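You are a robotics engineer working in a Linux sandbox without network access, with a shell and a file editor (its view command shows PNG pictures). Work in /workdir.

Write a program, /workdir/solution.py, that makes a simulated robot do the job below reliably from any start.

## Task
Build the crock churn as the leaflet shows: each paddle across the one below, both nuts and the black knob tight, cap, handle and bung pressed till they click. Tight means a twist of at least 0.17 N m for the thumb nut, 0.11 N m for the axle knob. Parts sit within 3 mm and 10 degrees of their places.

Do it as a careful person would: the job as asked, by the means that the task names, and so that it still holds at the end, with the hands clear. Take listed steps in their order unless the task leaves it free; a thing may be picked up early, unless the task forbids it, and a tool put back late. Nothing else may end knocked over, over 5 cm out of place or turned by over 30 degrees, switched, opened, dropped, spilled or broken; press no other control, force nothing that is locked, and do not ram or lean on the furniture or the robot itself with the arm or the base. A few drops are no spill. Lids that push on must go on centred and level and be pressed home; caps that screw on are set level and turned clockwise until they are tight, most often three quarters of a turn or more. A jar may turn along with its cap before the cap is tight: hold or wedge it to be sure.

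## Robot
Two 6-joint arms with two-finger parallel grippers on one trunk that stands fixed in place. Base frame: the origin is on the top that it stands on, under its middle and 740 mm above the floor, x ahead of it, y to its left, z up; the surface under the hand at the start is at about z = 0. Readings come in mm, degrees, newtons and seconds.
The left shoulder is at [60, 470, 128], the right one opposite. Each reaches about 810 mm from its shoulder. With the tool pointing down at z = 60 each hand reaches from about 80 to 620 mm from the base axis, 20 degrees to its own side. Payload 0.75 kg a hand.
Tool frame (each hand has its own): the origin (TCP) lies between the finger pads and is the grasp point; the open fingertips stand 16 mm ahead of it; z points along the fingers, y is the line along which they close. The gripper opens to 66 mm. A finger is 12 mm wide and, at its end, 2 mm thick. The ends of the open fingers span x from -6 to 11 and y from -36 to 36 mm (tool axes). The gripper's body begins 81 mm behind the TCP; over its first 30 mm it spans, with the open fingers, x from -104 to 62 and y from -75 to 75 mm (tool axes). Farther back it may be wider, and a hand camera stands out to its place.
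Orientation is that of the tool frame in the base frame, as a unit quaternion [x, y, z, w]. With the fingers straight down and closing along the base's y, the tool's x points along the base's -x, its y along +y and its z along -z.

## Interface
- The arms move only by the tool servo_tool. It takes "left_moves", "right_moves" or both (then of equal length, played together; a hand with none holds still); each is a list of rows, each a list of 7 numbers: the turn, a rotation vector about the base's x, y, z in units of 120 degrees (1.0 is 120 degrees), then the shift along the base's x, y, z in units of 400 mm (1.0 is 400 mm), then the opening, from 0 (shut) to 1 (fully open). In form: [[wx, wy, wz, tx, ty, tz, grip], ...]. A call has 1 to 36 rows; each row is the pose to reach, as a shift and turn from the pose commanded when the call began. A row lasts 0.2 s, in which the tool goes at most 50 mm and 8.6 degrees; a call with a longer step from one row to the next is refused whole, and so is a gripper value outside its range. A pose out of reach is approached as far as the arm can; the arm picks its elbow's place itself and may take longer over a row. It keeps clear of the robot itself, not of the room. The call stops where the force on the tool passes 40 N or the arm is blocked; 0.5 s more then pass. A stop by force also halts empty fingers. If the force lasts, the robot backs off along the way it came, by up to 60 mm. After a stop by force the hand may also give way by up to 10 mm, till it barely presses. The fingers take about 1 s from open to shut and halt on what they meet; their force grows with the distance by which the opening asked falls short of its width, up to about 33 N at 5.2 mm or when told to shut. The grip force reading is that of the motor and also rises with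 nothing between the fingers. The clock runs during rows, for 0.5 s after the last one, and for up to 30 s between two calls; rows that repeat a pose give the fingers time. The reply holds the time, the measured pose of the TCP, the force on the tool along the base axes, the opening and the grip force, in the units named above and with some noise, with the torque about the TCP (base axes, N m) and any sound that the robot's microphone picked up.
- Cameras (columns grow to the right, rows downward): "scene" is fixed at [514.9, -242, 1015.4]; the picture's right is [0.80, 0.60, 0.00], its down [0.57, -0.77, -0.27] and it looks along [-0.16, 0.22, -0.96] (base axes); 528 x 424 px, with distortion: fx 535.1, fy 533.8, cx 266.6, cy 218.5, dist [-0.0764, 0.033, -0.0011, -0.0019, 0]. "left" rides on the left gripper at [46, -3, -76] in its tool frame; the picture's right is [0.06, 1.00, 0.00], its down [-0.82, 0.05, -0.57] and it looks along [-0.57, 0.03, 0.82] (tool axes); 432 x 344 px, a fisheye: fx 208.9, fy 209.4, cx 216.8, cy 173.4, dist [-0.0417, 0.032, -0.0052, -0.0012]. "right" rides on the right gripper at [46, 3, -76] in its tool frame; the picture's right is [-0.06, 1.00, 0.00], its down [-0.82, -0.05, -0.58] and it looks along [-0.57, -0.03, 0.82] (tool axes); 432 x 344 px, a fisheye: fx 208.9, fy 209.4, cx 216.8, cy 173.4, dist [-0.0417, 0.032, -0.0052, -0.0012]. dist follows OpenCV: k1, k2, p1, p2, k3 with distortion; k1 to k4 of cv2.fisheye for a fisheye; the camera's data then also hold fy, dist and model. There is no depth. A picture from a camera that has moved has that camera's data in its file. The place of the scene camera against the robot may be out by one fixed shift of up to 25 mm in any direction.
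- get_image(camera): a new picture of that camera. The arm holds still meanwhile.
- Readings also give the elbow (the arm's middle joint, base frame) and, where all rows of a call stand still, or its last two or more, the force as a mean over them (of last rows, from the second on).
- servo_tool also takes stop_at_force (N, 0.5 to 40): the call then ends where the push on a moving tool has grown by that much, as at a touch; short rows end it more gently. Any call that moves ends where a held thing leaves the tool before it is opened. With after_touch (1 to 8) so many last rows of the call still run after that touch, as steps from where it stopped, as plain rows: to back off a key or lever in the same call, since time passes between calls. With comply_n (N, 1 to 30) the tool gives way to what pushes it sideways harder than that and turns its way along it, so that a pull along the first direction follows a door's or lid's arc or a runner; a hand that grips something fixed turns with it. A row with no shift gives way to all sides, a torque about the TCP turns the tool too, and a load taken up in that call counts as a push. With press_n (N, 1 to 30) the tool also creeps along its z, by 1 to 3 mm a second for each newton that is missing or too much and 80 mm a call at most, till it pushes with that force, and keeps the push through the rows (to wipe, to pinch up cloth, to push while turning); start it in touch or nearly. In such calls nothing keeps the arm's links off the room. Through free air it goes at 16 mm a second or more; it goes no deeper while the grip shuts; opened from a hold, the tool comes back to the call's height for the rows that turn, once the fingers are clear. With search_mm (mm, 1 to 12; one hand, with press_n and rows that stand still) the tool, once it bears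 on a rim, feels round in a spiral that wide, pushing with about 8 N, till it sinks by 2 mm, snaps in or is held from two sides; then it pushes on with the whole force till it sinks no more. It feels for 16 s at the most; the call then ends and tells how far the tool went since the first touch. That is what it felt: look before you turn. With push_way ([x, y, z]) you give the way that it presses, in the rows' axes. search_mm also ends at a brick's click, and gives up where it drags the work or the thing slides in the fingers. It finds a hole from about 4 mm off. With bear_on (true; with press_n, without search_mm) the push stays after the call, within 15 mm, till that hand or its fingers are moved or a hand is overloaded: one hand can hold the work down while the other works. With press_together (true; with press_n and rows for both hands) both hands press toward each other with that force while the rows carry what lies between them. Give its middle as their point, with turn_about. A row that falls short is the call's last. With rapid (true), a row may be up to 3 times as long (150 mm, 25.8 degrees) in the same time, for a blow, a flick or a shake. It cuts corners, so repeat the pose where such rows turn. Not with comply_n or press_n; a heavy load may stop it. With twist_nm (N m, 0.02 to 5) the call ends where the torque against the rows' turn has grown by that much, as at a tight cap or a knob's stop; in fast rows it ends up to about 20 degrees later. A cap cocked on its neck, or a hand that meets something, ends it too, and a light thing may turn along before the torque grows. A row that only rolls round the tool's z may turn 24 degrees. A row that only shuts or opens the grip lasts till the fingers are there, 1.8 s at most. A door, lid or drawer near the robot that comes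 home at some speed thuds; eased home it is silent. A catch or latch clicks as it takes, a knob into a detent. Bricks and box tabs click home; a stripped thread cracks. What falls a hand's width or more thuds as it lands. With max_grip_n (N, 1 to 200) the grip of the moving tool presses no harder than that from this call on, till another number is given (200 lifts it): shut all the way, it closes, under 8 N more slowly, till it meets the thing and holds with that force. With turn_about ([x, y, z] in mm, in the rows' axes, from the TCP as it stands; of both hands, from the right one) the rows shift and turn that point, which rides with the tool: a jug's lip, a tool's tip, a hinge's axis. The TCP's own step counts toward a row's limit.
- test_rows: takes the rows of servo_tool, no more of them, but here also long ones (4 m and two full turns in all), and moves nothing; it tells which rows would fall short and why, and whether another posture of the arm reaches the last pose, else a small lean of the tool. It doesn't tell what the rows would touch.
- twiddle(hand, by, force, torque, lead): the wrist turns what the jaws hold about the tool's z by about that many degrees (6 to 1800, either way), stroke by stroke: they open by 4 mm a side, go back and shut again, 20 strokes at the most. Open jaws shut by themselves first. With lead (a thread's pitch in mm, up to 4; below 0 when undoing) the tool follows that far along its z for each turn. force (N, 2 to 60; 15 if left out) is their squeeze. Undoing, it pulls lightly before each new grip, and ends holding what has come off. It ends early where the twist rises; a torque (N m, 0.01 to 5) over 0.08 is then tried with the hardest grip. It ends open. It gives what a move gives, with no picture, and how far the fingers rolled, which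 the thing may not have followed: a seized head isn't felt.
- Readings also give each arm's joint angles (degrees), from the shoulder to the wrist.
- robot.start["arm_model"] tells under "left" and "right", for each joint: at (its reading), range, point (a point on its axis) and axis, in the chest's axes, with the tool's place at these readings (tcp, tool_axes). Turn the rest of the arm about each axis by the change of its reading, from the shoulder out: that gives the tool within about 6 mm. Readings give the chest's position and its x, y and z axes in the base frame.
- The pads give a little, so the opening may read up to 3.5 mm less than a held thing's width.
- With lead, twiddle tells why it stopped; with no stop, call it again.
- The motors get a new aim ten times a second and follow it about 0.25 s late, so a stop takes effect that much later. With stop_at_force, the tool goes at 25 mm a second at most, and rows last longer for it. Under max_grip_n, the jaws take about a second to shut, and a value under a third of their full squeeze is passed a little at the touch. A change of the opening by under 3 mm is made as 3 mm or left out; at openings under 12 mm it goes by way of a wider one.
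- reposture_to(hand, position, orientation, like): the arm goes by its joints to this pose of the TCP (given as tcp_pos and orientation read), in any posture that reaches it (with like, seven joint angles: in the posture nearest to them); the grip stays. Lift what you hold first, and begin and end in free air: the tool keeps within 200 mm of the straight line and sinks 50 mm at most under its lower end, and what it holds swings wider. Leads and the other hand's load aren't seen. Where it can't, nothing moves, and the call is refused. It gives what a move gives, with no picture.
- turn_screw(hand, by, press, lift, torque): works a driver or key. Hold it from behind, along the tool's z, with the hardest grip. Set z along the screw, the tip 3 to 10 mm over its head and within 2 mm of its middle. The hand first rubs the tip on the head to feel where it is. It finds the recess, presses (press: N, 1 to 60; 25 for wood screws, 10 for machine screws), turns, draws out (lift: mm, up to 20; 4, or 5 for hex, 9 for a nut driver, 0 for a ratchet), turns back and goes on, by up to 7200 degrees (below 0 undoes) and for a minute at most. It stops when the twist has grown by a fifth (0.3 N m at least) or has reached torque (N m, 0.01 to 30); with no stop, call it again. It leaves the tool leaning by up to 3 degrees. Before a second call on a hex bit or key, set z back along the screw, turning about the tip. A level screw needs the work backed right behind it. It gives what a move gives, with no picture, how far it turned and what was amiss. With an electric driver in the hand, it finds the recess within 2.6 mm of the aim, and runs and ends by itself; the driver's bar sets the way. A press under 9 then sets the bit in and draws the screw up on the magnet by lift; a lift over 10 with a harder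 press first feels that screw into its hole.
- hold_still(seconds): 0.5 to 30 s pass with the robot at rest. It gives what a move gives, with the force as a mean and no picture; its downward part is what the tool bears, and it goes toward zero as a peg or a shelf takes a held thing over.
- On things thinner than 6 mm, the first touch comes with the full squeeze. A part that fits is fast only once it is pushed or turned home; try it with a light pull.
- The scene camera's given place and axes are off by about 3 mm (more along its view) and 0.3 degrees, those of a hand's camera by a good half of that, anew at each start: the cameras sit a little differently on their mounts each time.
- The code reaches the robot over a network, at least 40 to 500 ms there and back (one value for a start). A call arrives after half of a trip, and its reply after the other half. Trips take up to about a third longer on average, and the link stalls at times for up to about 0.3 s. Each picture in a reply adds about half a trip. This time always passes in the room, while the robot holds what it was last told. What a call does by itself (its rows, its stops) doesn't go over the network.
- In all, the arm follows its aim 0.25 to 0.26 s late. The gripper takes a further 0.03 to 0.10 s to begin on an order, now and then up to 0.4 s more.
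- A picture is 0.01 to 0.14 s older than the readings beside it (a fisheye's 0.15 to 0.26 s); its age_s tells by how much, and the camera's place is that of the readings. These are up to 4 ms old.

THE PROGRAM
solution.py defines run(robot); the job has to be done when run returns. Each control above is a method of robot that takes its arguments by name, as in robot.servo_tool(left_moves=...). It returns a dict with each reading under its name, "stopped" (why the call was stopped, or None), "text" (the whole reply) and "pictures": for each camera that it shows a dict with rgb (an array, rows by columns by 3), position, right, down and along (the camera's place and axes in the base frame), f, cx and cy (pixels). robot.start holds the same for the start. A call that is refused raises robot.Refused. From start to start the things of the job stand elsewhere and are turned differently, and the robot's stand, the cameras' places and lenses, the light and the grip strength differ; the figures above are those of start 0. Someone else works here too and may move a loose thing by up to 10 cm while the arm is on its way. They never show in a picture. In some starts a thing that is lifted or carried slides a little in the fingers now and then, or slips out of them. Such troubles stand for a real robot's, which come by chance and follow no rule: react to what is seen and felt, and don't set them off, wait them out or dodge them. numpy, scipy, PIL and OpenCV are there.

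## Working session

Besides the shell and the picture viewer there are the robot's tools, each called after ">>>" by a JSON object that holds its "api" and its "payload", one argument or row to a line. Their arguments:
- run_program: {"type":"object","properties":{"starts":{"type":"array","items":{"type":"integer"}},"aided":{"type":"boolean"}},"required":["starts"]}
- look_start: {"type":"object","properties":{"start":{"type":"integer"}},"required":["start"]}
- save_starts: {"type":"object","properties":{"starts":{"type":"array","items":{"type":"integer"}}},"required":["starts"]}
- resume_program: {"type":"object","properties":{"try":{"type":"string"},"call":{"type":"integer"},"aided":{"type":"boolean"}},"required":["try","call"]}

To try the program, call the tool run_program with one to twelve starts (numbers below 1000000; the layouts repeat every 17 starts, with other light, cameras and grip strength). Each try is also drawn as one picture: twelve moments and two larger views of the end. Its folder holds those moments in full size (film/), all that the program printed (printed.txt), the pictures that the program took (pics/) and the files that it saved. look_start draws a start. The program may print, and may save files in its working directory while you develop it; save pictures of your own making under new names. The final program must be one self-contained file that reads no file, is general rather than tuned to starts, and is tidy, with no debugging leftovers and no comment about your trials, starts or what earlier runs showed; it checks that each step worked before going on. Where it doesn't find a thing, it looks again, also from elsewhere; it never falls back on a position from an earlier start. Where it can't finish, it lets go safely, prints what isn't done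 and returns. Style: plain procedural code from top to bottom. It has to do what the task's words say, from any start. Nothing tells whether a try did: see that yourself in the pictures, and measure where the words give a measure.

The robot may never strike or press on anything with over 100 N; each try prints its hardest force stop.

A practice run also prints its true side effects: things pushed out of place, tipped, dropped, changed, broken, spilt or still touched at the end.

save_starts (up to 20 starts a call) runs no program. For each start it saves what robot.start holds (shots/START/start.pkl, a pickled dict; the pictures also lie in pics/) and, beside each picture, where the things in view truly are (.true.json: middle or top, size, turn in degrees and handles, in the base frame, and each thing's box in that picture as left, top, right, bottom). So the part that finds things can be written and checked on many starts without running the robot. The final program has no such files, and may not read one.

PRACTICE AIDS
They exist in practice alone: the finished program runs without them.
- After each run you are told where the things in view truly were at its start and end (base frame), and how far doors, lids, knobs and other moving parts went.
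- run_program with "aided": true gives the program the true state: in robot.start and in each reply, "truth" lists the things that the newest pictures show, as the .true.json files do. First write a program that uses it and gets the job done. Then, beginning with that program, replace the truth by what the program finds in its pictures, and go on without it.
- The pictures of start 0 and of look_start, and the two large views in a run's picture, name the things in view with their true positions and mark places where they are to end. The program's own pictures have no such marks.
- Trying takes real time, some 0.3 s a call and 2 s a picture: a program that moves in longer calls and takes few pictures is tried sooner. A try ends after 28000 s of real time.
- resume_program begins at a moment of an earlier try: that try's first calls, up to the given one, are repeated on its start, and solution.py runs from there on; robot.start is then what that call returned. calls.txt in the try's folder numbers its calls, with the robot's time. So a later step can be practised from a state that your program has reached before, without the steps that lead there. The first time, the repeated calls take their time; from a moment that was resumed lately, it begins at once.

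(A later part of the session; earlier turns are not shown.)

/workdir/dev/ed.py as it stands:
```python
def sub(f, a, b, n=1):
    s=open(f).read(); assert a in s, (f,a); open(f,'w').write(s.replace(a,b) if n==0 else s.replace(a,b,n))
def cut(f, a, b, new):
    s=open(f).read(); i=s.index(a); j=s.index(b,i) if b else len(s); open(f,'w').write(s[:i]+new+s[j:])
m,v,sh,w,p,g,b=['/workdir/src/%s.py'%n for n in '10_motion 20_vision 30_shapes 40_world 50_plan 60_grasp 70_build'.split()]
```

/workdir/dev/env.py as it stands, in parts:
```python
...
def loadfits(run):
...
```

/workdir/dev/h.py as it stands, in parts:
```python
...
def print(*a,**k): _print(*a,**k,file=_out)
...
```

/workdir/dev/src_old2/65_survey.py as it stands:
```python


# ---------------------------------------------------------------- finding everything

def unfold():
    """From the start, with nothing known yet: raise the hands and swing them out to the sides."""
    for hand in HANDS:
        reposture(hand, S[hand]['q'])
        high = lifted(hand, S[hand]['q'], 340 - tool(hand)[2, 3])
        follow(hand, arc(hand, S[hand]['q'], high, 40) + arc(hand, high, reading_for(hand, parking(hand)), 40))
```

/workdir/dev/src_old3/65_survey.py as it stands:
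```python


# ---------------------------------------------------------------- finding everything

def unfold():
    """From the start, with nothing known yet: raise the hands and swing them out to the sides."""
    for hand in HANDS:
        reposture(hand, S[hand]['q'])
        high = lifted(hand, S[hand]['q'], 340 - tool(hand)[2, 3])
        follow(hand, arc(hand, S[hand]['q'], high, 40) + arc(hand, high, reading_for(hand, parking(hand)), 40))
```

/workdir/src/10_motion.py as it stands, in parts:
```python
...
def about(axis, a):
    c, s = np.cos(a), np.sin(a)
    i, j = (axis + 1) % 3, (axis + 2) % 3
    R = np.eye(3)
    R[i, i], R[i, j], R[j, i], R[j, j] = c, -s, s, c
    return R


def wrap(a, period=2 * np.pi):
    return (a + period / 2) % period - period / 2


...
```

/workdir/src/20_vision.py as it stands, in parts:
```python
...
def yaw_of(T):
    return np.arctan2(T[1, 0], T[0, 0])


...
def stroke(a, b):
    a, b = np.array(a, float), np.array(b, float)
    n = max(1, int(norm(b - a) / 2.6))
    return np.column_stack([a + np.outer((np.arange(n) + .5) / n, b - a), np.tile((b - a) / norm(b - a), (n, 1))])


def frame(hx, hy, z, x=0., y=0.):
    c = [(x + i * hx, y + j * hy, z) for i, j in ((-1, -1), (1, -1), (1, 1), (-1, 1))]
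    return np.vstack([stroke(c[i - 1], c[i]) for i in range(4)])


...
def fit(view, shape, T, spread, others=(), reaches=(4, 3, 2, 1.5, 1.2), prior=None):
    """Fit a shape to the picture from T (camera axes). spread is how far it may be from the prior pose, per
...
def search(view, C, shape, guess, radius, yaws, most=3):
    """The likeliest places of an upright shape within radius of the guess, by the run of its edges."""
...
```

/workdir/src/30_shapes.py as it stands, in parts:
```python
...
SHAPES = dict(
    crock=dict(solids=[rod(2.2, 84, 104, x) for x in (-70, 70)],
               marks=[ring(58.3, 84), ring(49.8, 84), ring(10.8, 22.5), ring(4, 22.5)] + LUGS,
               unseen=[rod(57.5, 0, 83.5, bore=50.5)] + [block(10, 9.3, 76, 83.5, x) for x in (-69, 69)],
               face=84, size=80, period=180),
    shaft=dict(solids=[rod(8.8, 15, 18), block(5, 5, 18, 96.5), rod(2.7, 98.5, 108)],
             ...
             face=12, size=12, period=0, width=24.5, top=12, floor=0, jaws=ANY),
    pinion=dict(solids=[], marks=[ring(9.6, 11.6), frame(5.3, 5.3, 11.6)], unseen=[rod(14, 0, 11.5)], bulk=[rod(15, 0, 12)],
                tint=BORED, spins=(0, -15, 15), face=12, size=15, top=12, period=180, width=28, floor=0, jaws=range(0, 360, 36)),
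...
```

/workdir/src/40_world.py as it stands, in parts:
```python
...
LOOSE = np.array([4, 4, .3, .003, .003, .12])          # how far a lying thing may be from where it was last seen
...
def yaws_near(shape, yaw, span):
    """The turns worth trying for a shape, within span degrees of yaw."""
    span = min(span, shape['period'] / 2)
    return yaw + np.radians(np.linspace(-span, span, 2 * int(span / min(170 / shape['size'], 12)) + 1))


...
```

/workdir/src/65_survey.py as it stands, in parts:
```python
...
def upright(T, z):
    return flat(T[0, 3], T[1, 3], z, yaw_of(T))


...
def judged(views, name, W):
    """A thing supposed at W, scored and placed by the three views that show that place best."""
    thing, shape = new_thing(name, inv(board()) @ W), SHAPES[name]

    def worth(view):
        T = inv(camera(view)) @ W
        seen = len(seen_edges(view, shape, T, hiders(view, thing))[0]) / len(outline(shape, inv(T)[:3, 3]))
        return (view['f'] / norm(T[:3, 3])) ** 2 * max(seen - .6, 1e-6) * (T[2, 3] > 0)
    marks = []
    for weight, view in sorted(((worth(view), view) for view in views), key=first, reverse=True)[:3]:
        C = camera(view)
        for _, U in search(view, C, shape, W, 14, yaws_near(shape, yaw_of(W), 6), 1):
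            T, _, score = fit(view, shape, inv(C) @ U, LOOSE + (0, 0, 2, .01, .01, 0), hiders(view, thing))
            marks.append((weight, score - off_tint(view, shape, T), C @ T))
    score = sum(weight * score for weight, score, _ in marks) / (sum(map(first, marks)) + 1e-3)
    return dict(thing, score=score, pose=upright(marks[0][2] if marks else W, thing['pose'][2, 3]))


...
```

```bash
cd /workdir; for r in 015 016 017 018 021 022 023 024; do ./sum $r 2>/dev/null; done | cut -c1-260; cat runs/024_start18/printed.txt | head; tail -5 runs/024_start18/calls.txt
```

```text
017_start0 t=1677: [8 @1043] pinion does not go on; [9 @1184] cap does not go on; [11 @1410] knob does not go on; [13 @1672] bung does not go on
017_start1 t=194: [3 @194] paddle is not where it was; [3 @194] paddle is not where it was; [3 @194] KeyError: 'hand'
017_start2 t=973: [5 @415] right arm was stopped on its way; [7 @731] nut is not on its thread; [10 @973] fingers missed wheel; [10 @973] fingers missed wheel; [10 @973] KeyError: 'hand'
018_start0 t=16: 
018_start1 t=5: 
021_start17 t=64: 
021_start18 t=91: 
021_start19 t=98: 
021_start20 t=92: 
021_start22 t=91: 
021_start23 t=92: 
021_start24 t=110: 
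021_start25 t=92: 
021_start28 t=117: 
021_start30 t=109: 
021_start33 t=95: 
022_start17 t=1654: [3 @290] paddle does not go on; [6 @582] nut does not go on; [6 @704] nut does not go on; [7 @824] nut does not go on; [11 @1440] knob is not on its thread; [12 @1558] handle does not click; [13 @1641] bung does not click
022_start18 t=1428: [1 @66] paddle is not where it was; [6 @439] nut slipped out of fingers; [6 @539] nut does not go on; [11 @1201] knob is not on its thread; [12 @1311] handle does not click; [13 @1419] bung does not click
022_start19 t=1646: [11 @1272] knob is not on its thread; [12 @1411] handle does not go on; [12 @1520] handle does not go on
022_start20 t=1502: [4 @237] paddle is not where it was; [6 @457] nut does not go on; [13 @1491] bung does not click
022_start22 t=1482: [6 @384] nut slipped out of fingers; [6 @553] nut is not on its thread; [8 @727] no hand can bring pinion to its place; [8 @739] no hand can bring pinion to its place; [11 @1080] knob does not go on
022_start23 t=1916: [6 @514] nut does not go on; [7 @781] nut is not on its thread; [8 @931] pinion does not go on; [8 @1067] pinion does not go on; [9 @1195] cap does not click; [11 @1531] knob is not on its thread; [12 @1692] handle does not go on; [12 @1797
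022_start24 t=1574: [8 @866] no hand can bring pinion to its place; [8 @880] no hand can bring pinion to its place; [11 @1317] knob is not on its thread; [12 @1446] handle does not click
022_start25 t=1596: [7 @736] nut is not on its thread; [11 @1114] knob does not go on; [11 @1240] knob does not go on; [12 @1385] handle does not go on; [12 @1479] handle does not go on
023_start19 t=19: 
024_start17 t=1289: [6 @572] nut is not on its thread; [7 @669] nut is not on its thread; [13 @1278] bung does not stand in its seat
024_start18 t=1505: 
024_start19 t=1494: [6 @574] nut is not on its thread
024_start20 t=1447: 
024_start22 t=1355: [6 @521] nut is not on its thread; [7 @667] nut is not on its thread; [11 @939] knob is not where it was; [13 @1353] bung sits askew in fingers; [13 @1355] bung sits askew in fingers; [13 @1355] right arm was stopped on its way
024_start23 t=1571: [6 @398] nut is not where it was
024_start24 t=1742: 
024_start25 t=1445: 
947 1498.4 s get_image
948 1499.7 s hold_still
949 1502.7 s servo_tool
950 1505.0 s servo_tool
951 1505.0 s get_image
```

```bash
cd /workdir; ./show 022_start18 405 440 150 | tail -16; echo; ./show 022_start22 350 385 150 | tail -14; echo; python - <<'E'
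import glob,re
import numpy as np
# jumps in the held pose between two looks
for d in sorted(glob.glob('/workdir/runs/024_start*')):
    last=None
    for l in open(d+'/trace.txt'):
        if 'set_jaws' in l: last=None
        m=re.match(r'\s*([\d.]+) #(\d+) see_held (\w+) ([\d.]+) \[(.*?)\] rot \[(.*?)\]',l)
        if m:
            v=np.array([float(x) for x in (m[5]+' '+m[6]).split()])
            if last is not None and (np.abs(v-last)[:3].max()>2.2 or np.abs(v-last)[3:5].max()>6): print(d[-7:],m[1],m[3],m[4],(v-last).round(1))
            last=v
E
```

```text
 415.1 #238 go left miss [-0.1  0.2  5. ] F [0.8, -2.1, 8.1] [191.8 67.6 2.0 | tilt -0.0 -0.1 yaw -29.7] 
 416.1 #239 set_jaws 38.5 -> 38.9 
 418.5 #240 go left miss [-1.1  0.6  2.3] F [0.8, -0.1, -3.2]  
 424.2 #242 travel left miss [-1.6 -0.2  3.7]
 430.7 #244 travel right miss [ 1.8 -1.7 -9.1]
 430.7 #245 see_lying nut True 0.83 [189.6 69.4 0.0 | tilt 0.0 0.0 yaw -29.8]
 434.4 #247 dip h 15.0 at 17.1 err 0.80 0.80 -> tool [190.9 67.8 35.1 | tilt 1.1 -1.3 yaw 165.2] Fz -0 
 434.4 #247 settle askew [0.1 0.1 0. ]
 434.4 #248 see_lying nut True 0.83 [189.2 70.2 0.0 | tilt 0.0 0.0 yaw -29.8]
 434.4 #248 settle askew [ 0.2 -0.  -0. ]
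 436.8 #249 dip h 0.0 at 2.2 err 0.12 0.26 -> tool [189.4 70.0 20.2 | tilt 0.4 0.1 yaw 165.2] Fz 1 
 438.3 #250 dip h 0.0 at -1.5 err -0.70 0.07 -> tool [189.7 70.3 16.5 | tilt 0.1 0.3 yaw 165.2] Fz 0 
 439.5 #251 set_jaws 0.0 -> 22.2 
<run_path>.Trouble: the nut slipped out of the fingers
LAST ['stopped in row 6 (right hand): the held thing left the tool; the commanded pose is now the measured one']
TRUTH nut [190.2  68.6] yaw -37 tilt 0 z [ 0. 12.]; nut [ 207.2 -139.3] yaw 0 tilt 0 z [ 0. 12.]

 368.4 #211 travel left miss [-2.3 -1.4  3.8]
 374.9 #213 travel right miss [ -1.7  -0.8 -10.1]
 374.9 #214 see_lying nut True 0.72 [187.5 63.6 0.0 | tilt 0.0 0.0 yaw -30.5]
 378.7 #216 dip h 15.0 at 11.9 err 1.75 0.61 -> tool [187.2 62.7 29.9 | tilt 0.9 -0.4 yaw 164.2] Fz -1 
 378.7 #216 settle askew [ 0.5  0.4 -0. ]
 378.7 #217 see_lying nut True 0.75 [187.0 64.3 0.0 | tilt 0.0 0.0 yaw -30.6]
 378.7 #217 settle askew [ 0.6  0.3 -0. ]
 380.9 #218 dip h 0.0 at -1.0 err -0.11 0.14 -> tool [187.0 64.5 17.0 | tilt 0.3 0.8 yaw 164.4] Fz 1 
 382.2 #219 set_jaws 0.0 -> 22.1 
 384.4 #220 go right miss [-0.9 -3.8  1.7] F [1.4, 12.3, -0.3] [186.2 60.2 32.6 | tilt 0.2 1.2 yaw -30.8] 
 384.4 #221 see_held nut 0.82 [-1.91 -0.32 17.33] rot [  -1.1   -1.1 -165. ] gap 22.1
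<run_path>.Trouble: the nut slipped out of the fingers
LAST ['heard: thud', 'stopped in row 9 (right hand): the held thing left the tool; the commanded pose is now the measured one']
TRUTH nut [223.4  15.6] yaw -27 tilt 0 z [ 0. 12.]; nut [ 207.2 -139.3] yaw 0 tilt 0 z [ 0. 12.]

start17 1181.6 handle 0.62 [ 2.3  0.1 -0.9  4.2  0.1 -0.1]
```

```bash
cd /workdir; grep -h " check " runs/024_start*/trace.txt | awk '{print}' | sed 's/TRUTH.*//' | cut -c8- | sed 's/#[0-9]* check //' | sort | awk '{printf "%s | ", $0; if(NR%4==0) print ""}' | tr -s ' '
```

```text
bung 0.56 [-0. 0.3 0.5] [-0.1 -0.1 15. ] | bung 0.60 [-0.2 0.7 1. ] [-0.1 -0.1 15. ] | bung 0.61 [-0.3 1. 2. ] [-0. -0.3 30. ] | bung 0.63 [-1.4 0.8 2.1] [-0.1 -0.3 15. ] | 
bung 0.65 [-1.3 2.2 3.7] [-0.2 -0.4 14.9] | bung 0.72 [-0.3 0.9 0.4] [ -0.6 -0.2 -15. ] | cap 0.57 [-2.5 0.2 -1. ] [-0.1 -0.2 60. ] | cap 0.61 [-0.1 0.4 -1.1] [-0.1 -0.2 75. ] | 
cap 0.62 [-0.5 -0.8 0.5] [-0.2 -0.2 60. ] | cap 0.64 [-1. 0.8 -0.7] [-0.3 0.1 30. ] | cap 0.65 [-1.6 -0.3 -0.4] [-0.3 -0.3 45. ] | cap 0.67 [-0.3 -0.3 0.5] [-0.2 -0.1 75. ] | 
cap 0.68 [-0.3 -0.5 0. ] [-0.2 -0.3 75. ] | cap 0.71 [-0. 0.4 2.4] [-0. -0.2 75. ] | handle 0.63 [-0.1 0.6 3.7] [-0.2 -0.1 15. ] | handle 0.63 [0. 1.1 2.5] [ 0.1 -0.1 60. ] | 
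handle 0.64 [-0.7 -0.2 1.1] [ 0.2 -0.5 45. ] | handle 0.65 [ 0. -0.4 2.8] [ 0.3 -0.5 45. ] | handle 0.65 [-0.1 0.1 2.6] [ 0.1 -0.3 45. ] | handle 0.68 [-0.3 0.3 2.6] [-0. 0.2 45. ] | 
handle 0.68 [-0.3 -0.5 0.9] [ 0.3 -0.4 45. ] | handle 0.69 [0.1 0.7 1.6] [ 0.3 -0.5 45. ] | knob 0.59 [-0.9 0. 1.5] [-1.6 0.2 30. ] | knob 0.63 [-0.4 0.1 0.9] [-1.9 -0.6 30. ] | 
knob 0.64 [-0.4 0.1 0.9] [-2.4 -0.1 45. ] | knob 0.64 [-0.4 0.3 0.5] [-2. 0.2 45. ] | knob 0.65 [-0.5 0.3 1.1] [-1.8 0. 30. ] | knob 0.65 [-0.5 -0.1 1.6] [-2.1 -0.3 45. ] | 
knob 0.66 [-0.5 -0. 1.4] [-2. 0.1 30. ] | knob 0.66 [-1. 0.7 0.5] [ 0.3 -0.5 30. ] | nut 0.64 [-0.4 -0.7 0. ] [-0.3 0.2 -0. ] | nut 0.75 [ 0.4 -0.6 0.9] [-0.1 0.2 -0. ] | 
nut 0.75 [-0.2 -1.5 3.3] [ 0.9 0.7 90. ] | nut 0.76 [ 0.6 -0.4 2.5] [ 1.2 0.4 90. ] | nut 0.77 [ 0. -1.4 1.9] [ 0.8 0.6 105. ] | nut 0.78 [ 0. -1.7 2. ] [ 0.3 0.2 90. ] | 
nut 0.78 [ 1.2 -1.8 0.9] [-0.5 -0.2 15. ] | nut 0.80 [-1.1 -0.4 1.5] [ 0.6 -0.3 -0. ] | nut 0.81 [ 0.5 -0.5 1.3] [ 0.1 0.1 15. ] | nut 0.81 [-0.4 -0.1 0.2] [-0.1 0.1 -0. ] | 
nut 0.83 [-0.7 -0.8 0.5] [ 0.1 0.2 -0. ] | paddle 0.47 [ 0. 0.1 -3.2] [0.5 0.2 0.2] | paddle 0.54 [-2.3 -0.4 0.1] [-0.3 -0.4 -0.5] | paddle 0.56 [-0.5 -0.4 -1.7] [-0.4 -0.1 -0.2] | 
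paddle 0.57 [ 1.3 -0.4 -0.4] [-0.2 0.3 -1. ] | paddle 0.58 [-0.2 -0.7 -1.1] [-0.4 0.1 -1.3] | paddle 0.58 [-0.3 -0.1 -1.9] [-0.3 -0.1 -0.3] | paddle 0.60 [ 0. -0.3 -0.2] [ 0.4 -0. 0.7] | 
paddle 0.61 [-1. -1.2 -0.9] [-0.4 -0.1 0.2] | paddle 0.62 [-0.7 -0.4 -2.7] [0.5 0.1 2.3] | paddle 0.64 [-0.7 -0.4 -0.1] [-0.9 -0.2 -0. ] | paddle 0.65 [-3. -0.9 1.7] [-0.7 -0.3 1.1] | 
paddle 0.67 [ 0. 0.6 -1.7] [ 0.4 -0.2 -0.1] | paddle 0.68 [ 0.1 -0.7 -0.9] [-0.6 0.3 -0.2] | paddle 0.68 [-0.5 0.9 -1.3] [-0.7 0.3 -0.4] | paddle 0.69 [ 0.1 1.4 -1.3] [-0.7 0.3 -0. ] | 
paddle 0.69 [-0.3 0.7 -0.8] [-0.1 0.1 0.3] | paddle 0.71 [ 0.4 1. -1.6] [-0.3 0.2 -3.4] | paddle 0.71 [-1.4 -0.9 -0.4] [-0.5 0.1 -0.2] | paddle 0.72 [ 0.1 -0.3 -0.2] [-0. -0. 0.3] | 
paddle 0.72 [-0.1 0.2 -0.7] [-0.3 0.1 -0.3] | paddle 0.72 [-0.8 0.8 -0.9] [-0. 0.2 -0. ] | paddle 0.73 [ 0.3 -0.5 0.1] [0. 0. 0.] | paddle 0.73 [ 0.4 -0.7 0.3] [0. 0.2 0.2] | 
paddle 0.73 [-0.8 0.1 -1.5] [-0.8 0.3 -0. ] | paddle 0.74 [0. 0.1 1.6] [ 0.4 -0. -0.1] | paddle 0.76 [ 0.6 -0.2 -0.1] [-0.5 0.1 0.1] | paddle 0.77 [ 0.1 -1.1 -0.5] [ 0.1 0. -0.2] | 
paddle 0.77 [ 0.2 -0.3 -1. ] [0.2 0.1 2.4] | paddle 0.77 [-0. -0.7 -1.4] [-0.2 0.2 0.2] | paddle 0.79 [-0.2 0.2 -2.1] [-0.1 -0. -0.5] | paddle 0.80 [ 0.3 -0.1 -1.8] [0.3 0.2 0.1] | 
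paddle 0.81 [ 0.3 -0.2 -0.8] [ 0. 0.3 -0.4] | pinion 0.81 [ 0.2 -2.3 -0.6] [ 0.3 0. -0.1] | pinion 0.81 [ 1.1 -1.7 -0.4] [0.2 0.1 0.5] | pinion 0.81 [-0.6 2.2 -2.6] [-0.2 0. -2.3] | 
pinion 0.81 [-1. -0.1 -2.7] [-0. -0. -0.8] | pinion 0.84 [-1.2 -0.8 -1.7] [ 0.1 -0. 0.8] | pinion 0.85 [-0.1 1. -2.1] [-0.1 0.1 -0.9] | pinion 0.85 [-0.3 -0.1 -2. ] [ 0.1 0. -0.1] | 
pinion 0.86 [ 0. 1. -2.1] [-0.1 -0. -2.9] | plate None | plate None | plate None | 
plate None | plate None | plate None | plate None | 
plate None | shaft 0.55 [ 0.4 -0.1 -0.6] [-0.2 0.2 8.2] | shaft 0.55 [ 0.6 -0.2 2.6] [0.1 0.5 8.3] | shaft 0.64 [ 0.8 -1.2 -1.5] [-0.4 -0.5 -0.5] | 
shaft 0.67 [-0. -0.3 0.5] [-0. -0.1 2.7] | shaft 0.67 [-0.1 0.1 0.1] [ 0.3 -0. 3.2] | shaft 0.67 [-0.2 -0.7 0.5] [-0.2 0. 2.1] | shaft 0.74 [ 0.7 -0.4 -0.1] [-0.1 -0.4 4.1] | 
shaft 0.76 [ 0.2 -0.1 -0.1] [ 0.2 -0.1 3.9] | wheel 0.71 [ 0.2 -0.1 0.2] [-0.3 0.6 1. ] | wheel 0.73 [ 0.2 -0.1 0.7] [-0.1 0.3 -0.7] | wheel 0.73 [-0. 0.1 0.7] [-0.2 0.4 -7.1] | 
wheel 0.73 [-0.3 -0.2 0.4] [-0. -0.2 0.4] | wheel 0.74 [ 0.1 -0.2 0.2] [0.2 0.2 1. ] | wheel 0.74 [ 0.2 -0.1 0.6] [ 0.1 0.2 -6.7] | wheel 0.75 [0.1 0.1 0.2] [-0.2 0.1 -1. ] | 
wheel 0.76 [-0.1 -0.1 0.4] [-0.2 0.6 -0. ] | 
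```

```bash
cd /workdir; cp -r src dev/src_old4; cat > dev/t.py <<'E'
exec(open('/workdir/dev/ed.py').read())
sv='/workdir/src/65_survey.py'
sub(sh,"SHEET = ","""TEETH = [stroke(about(2, a) @ (10, s * .9, 11.6), about(2, a) @ (15.3, s * .6, 11.6)) for a in np.radians(range(18, 360, 36)) for s in (-1, 1)]
SHEET = """)
sub(sh,"frame(5.3, 5.3, 11.6)], unseen","frame(5.3, 5.3, 11.6)] + TEETH, unseen")
sub(sv,"yaws_near(shape, yaw_of(W), 6), 1)","yaws_near(shape, yaw_of(W), 180 if shape['size'] < 40 else 6), 1)")
E
python dev/t.py
cat > dev/t.py <<'E'
exec(open('/workdir/dev/env.py').read())
for name in ('wheel','pinion','shaft'):
  out=[]
  for s in (17,18,19,20,22,23,24,25):
    L,F=loadfits('024_start%d'%s)
    P=[f for f in F if f['name']==name and f['score']>.4]
    for c in sorted(set(f['call'] for f in P))[:2]:
        f=max([f for f in P if f['call']==c],key=lambda f:f['score']); W=f['C']@f['T']; W=upright(W,W[2,3]); shp=SHAPES[name]
        r=search(f['view'],f['C'],shp,W,25,yaws_near(shp,yaw_of(W),180))
        b=max(((fit(f['view'],shp,inv(f['C'])@T,LOOSE),T) for _,T in r),key=lambda x:x[0][2])
        out.append('%.2f/%.0f'%(b[0][2],np.degrees(wrap(yaw_of(f['C']@b[0][0])-yaw_of(W),np.radians(shp['period'])))))
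  print(name,*out)
E
python dev/t.py; python dev/stock.py all 17 18 19 20 22 23 24 25 28 30 33
```

```text
wheel 0.80/0 0.77/-0 0.73/-0 0.69/-0 0.75/0 0.75/-0 0.77/0 0.76/-0 0.75/-0 0.72/-0 0.76/0 0.73/-0 0.70/-0 0.65/-0 0.79/0 0.72/0
pinion 0.77/-0 0.70/-1 0.77/-0 0.66/0 0.75/-1 0.67/-0 0.76/0 0.67/-0 0.75/0 0.64/-0 0.70/-1 0.64/-0 0.68/0 0.61/0 0.70/-0 0.66/-0
shaft 0.83/0 0.81/0 0.79/0 0.82/0 0.79/0 0.78/0 0.81/1 0.76/0 0.79/0 0.78/0 0.84/-0 0.83/0 0.84/0 0.76/-0 0.75/-0 0.79/0
17 20s missing [] leaf err 1.7 pla 0.76 whe 0.77 pad 0.88 pad 0.87 pad 0.85 pad 0.84 sha 0.72 nut 0.83 nut 0.82 kno 0.80 han 0.79 cap 0.75 bun 0.73 pin 0.73
    wrong: pad 0.47F@[-198, -235, 0] pad 0.44F@[-186, 181, 0] sha 0.34F@[-240, -6, 22]
18 31s missing [] leaf err 4.2 pla 0.78 whe 0.78 pad 0.88 pad 0.88 pad 0.88 pad 0.84 sha 0.62 kno 0.79 nut 0.76 nut 0.76 cap 0.70 han 0.70 bun 0.63 pin 0.63
    wrong: sha 0.38F@[294, 156, 0] sha 0.38F@[-183, 96, 0] sha 0.38F@[-224, -209, 0]
19 32s missing [] leaf err 3.3 pla 0.73 whe 0.79 pad 0.86 pad 0.86 pad 0.84 pad 0.80 sha 0.61 nut 0.81 kno 0.80 nut 0.80 han 0.75 cap 0.71 pin 0.63 bun 0.67
    wrong: sha 0.57F@[-146, 128, 0] sha 0.41F@[-218, -218, 0] sha 0.39F@[-218, -217, 0]
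20 25s missing [] leaf err 10.7 pla 0.75 whe 0.79 pad 0.87 pad 0.86 pad 0.84 pad 0.83 sha 0.63 nut 0.84 nut 0.79 han 0.74 cap 0.74 pin 0.64 kno 0.79 bun 0.69
    wrong: pad 0.40F@[-231, 181, 0] pad 0.35F@[-219, -26, 22] sha 0.34F@[217, 153, 0]
22 31s missing [] leaf err 8.8 pla 0.75 whe 0.79 pad 0.87 pad 0.85 pad 0.85 pad 0.84 sha 0.59 nut 0.81 kno 0.79 nut 0.78 han 0.72 bun 0.72 cap 0.71 pin 0.63
    wrong: pla 0.48F@[-7, -284, 12] pad 0.46F@[85, -200, 0] pla 0.46F@[-130, -250, 0]
23 32s missing [] leaf err 7.3 pla 0.78 whe 0.81 pad 0.88 pad 0.88 pad 0.87 pad 0.82 sha 0.65 nut 0.84 han 0.83 nut 0.82 kno 0.78 cap 0.77 pin 0.69 bun 0.75
    wrong: sha 0.47F@[-221, -263, 0] sha 0.40F@[-194, 95, 0] sha 0.38F@[-238, -8, 22]
24 35s missing [] leaf err 4.4 pla 0.77 whe 0.69 pad 0.87 pad 0.87 pad 0.86 pad 0.82 sha 0.59!3,6,0 nut 0.76 nut 0.73 kno 0.72 han 0.70 cap 0.66 pin 0.60!3,72,0 bun 0.53
    wrong: sha 0.43F@[-221, -237, 0] sha 0.39F@[-239, -7, 22] sha 0.38F@[-239, -7, 22]
25 41s missing [] leaf err 3.1 pla 0.75 whe 0.84 pad 0.86 pad 0.84 pad 0.83 pad 0.81 sha 0.61 nut 0.84 nut 0.81 han 0.80 kno 0.77 cap 0.74 pin 0.66 bun 0.73
    wrong: sha 0.39F@[286, 150, 0] sha 0.39F@[-221, -206, 0] sha 0.38F@[-239, -5, 22]
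28 33s missing [] leaf err 2.7 pla 0.77 whe 0.83 pad 0.88 pad 0.88 pad 0.86 pad 0.82 sha 0.68 nut 0.85 nut 0.83 kno 0.80 han 0.79 cap 0.77 pin 0.68 bun 0.74
    wrong: sha 0.34F@[-238, -8, 22] pad 0.31F@[-210, -24, 22] pad 0.31F@[304, -187, 0]
30 45s missing [] leaf err 9.3 pla 0.74 whe 0.80 pad 0.87 pad 0.86 pad 0.84 pad 0.84 sha 0.61 nut 0.81 nut 0.80 kno 0.79 cap 0.75 han 0.73 pin 0.62 bun 0.66
    wrong: pad 0.52F@[-164, 133, 0] sha 0.40F@[-216, 138, 0] sha 0.40F@[-201, 93, 0]
33 46s missing [] leaf err 4.7 pla 0.75 whe 0.76 pad 0.87 pad 0.87 pad 0.85 pad 0.84 sha 0.60 nut 0.79 kno 0.76 nut 0.74 han 0.72 cap 0.67 bun 0.62 pin 0.60
    wrong: sha 0.47F@[-215, 132, 0] sha 0.46F@[-215, 132, 0] sha 0.43F@[-223, -251, 0]
```

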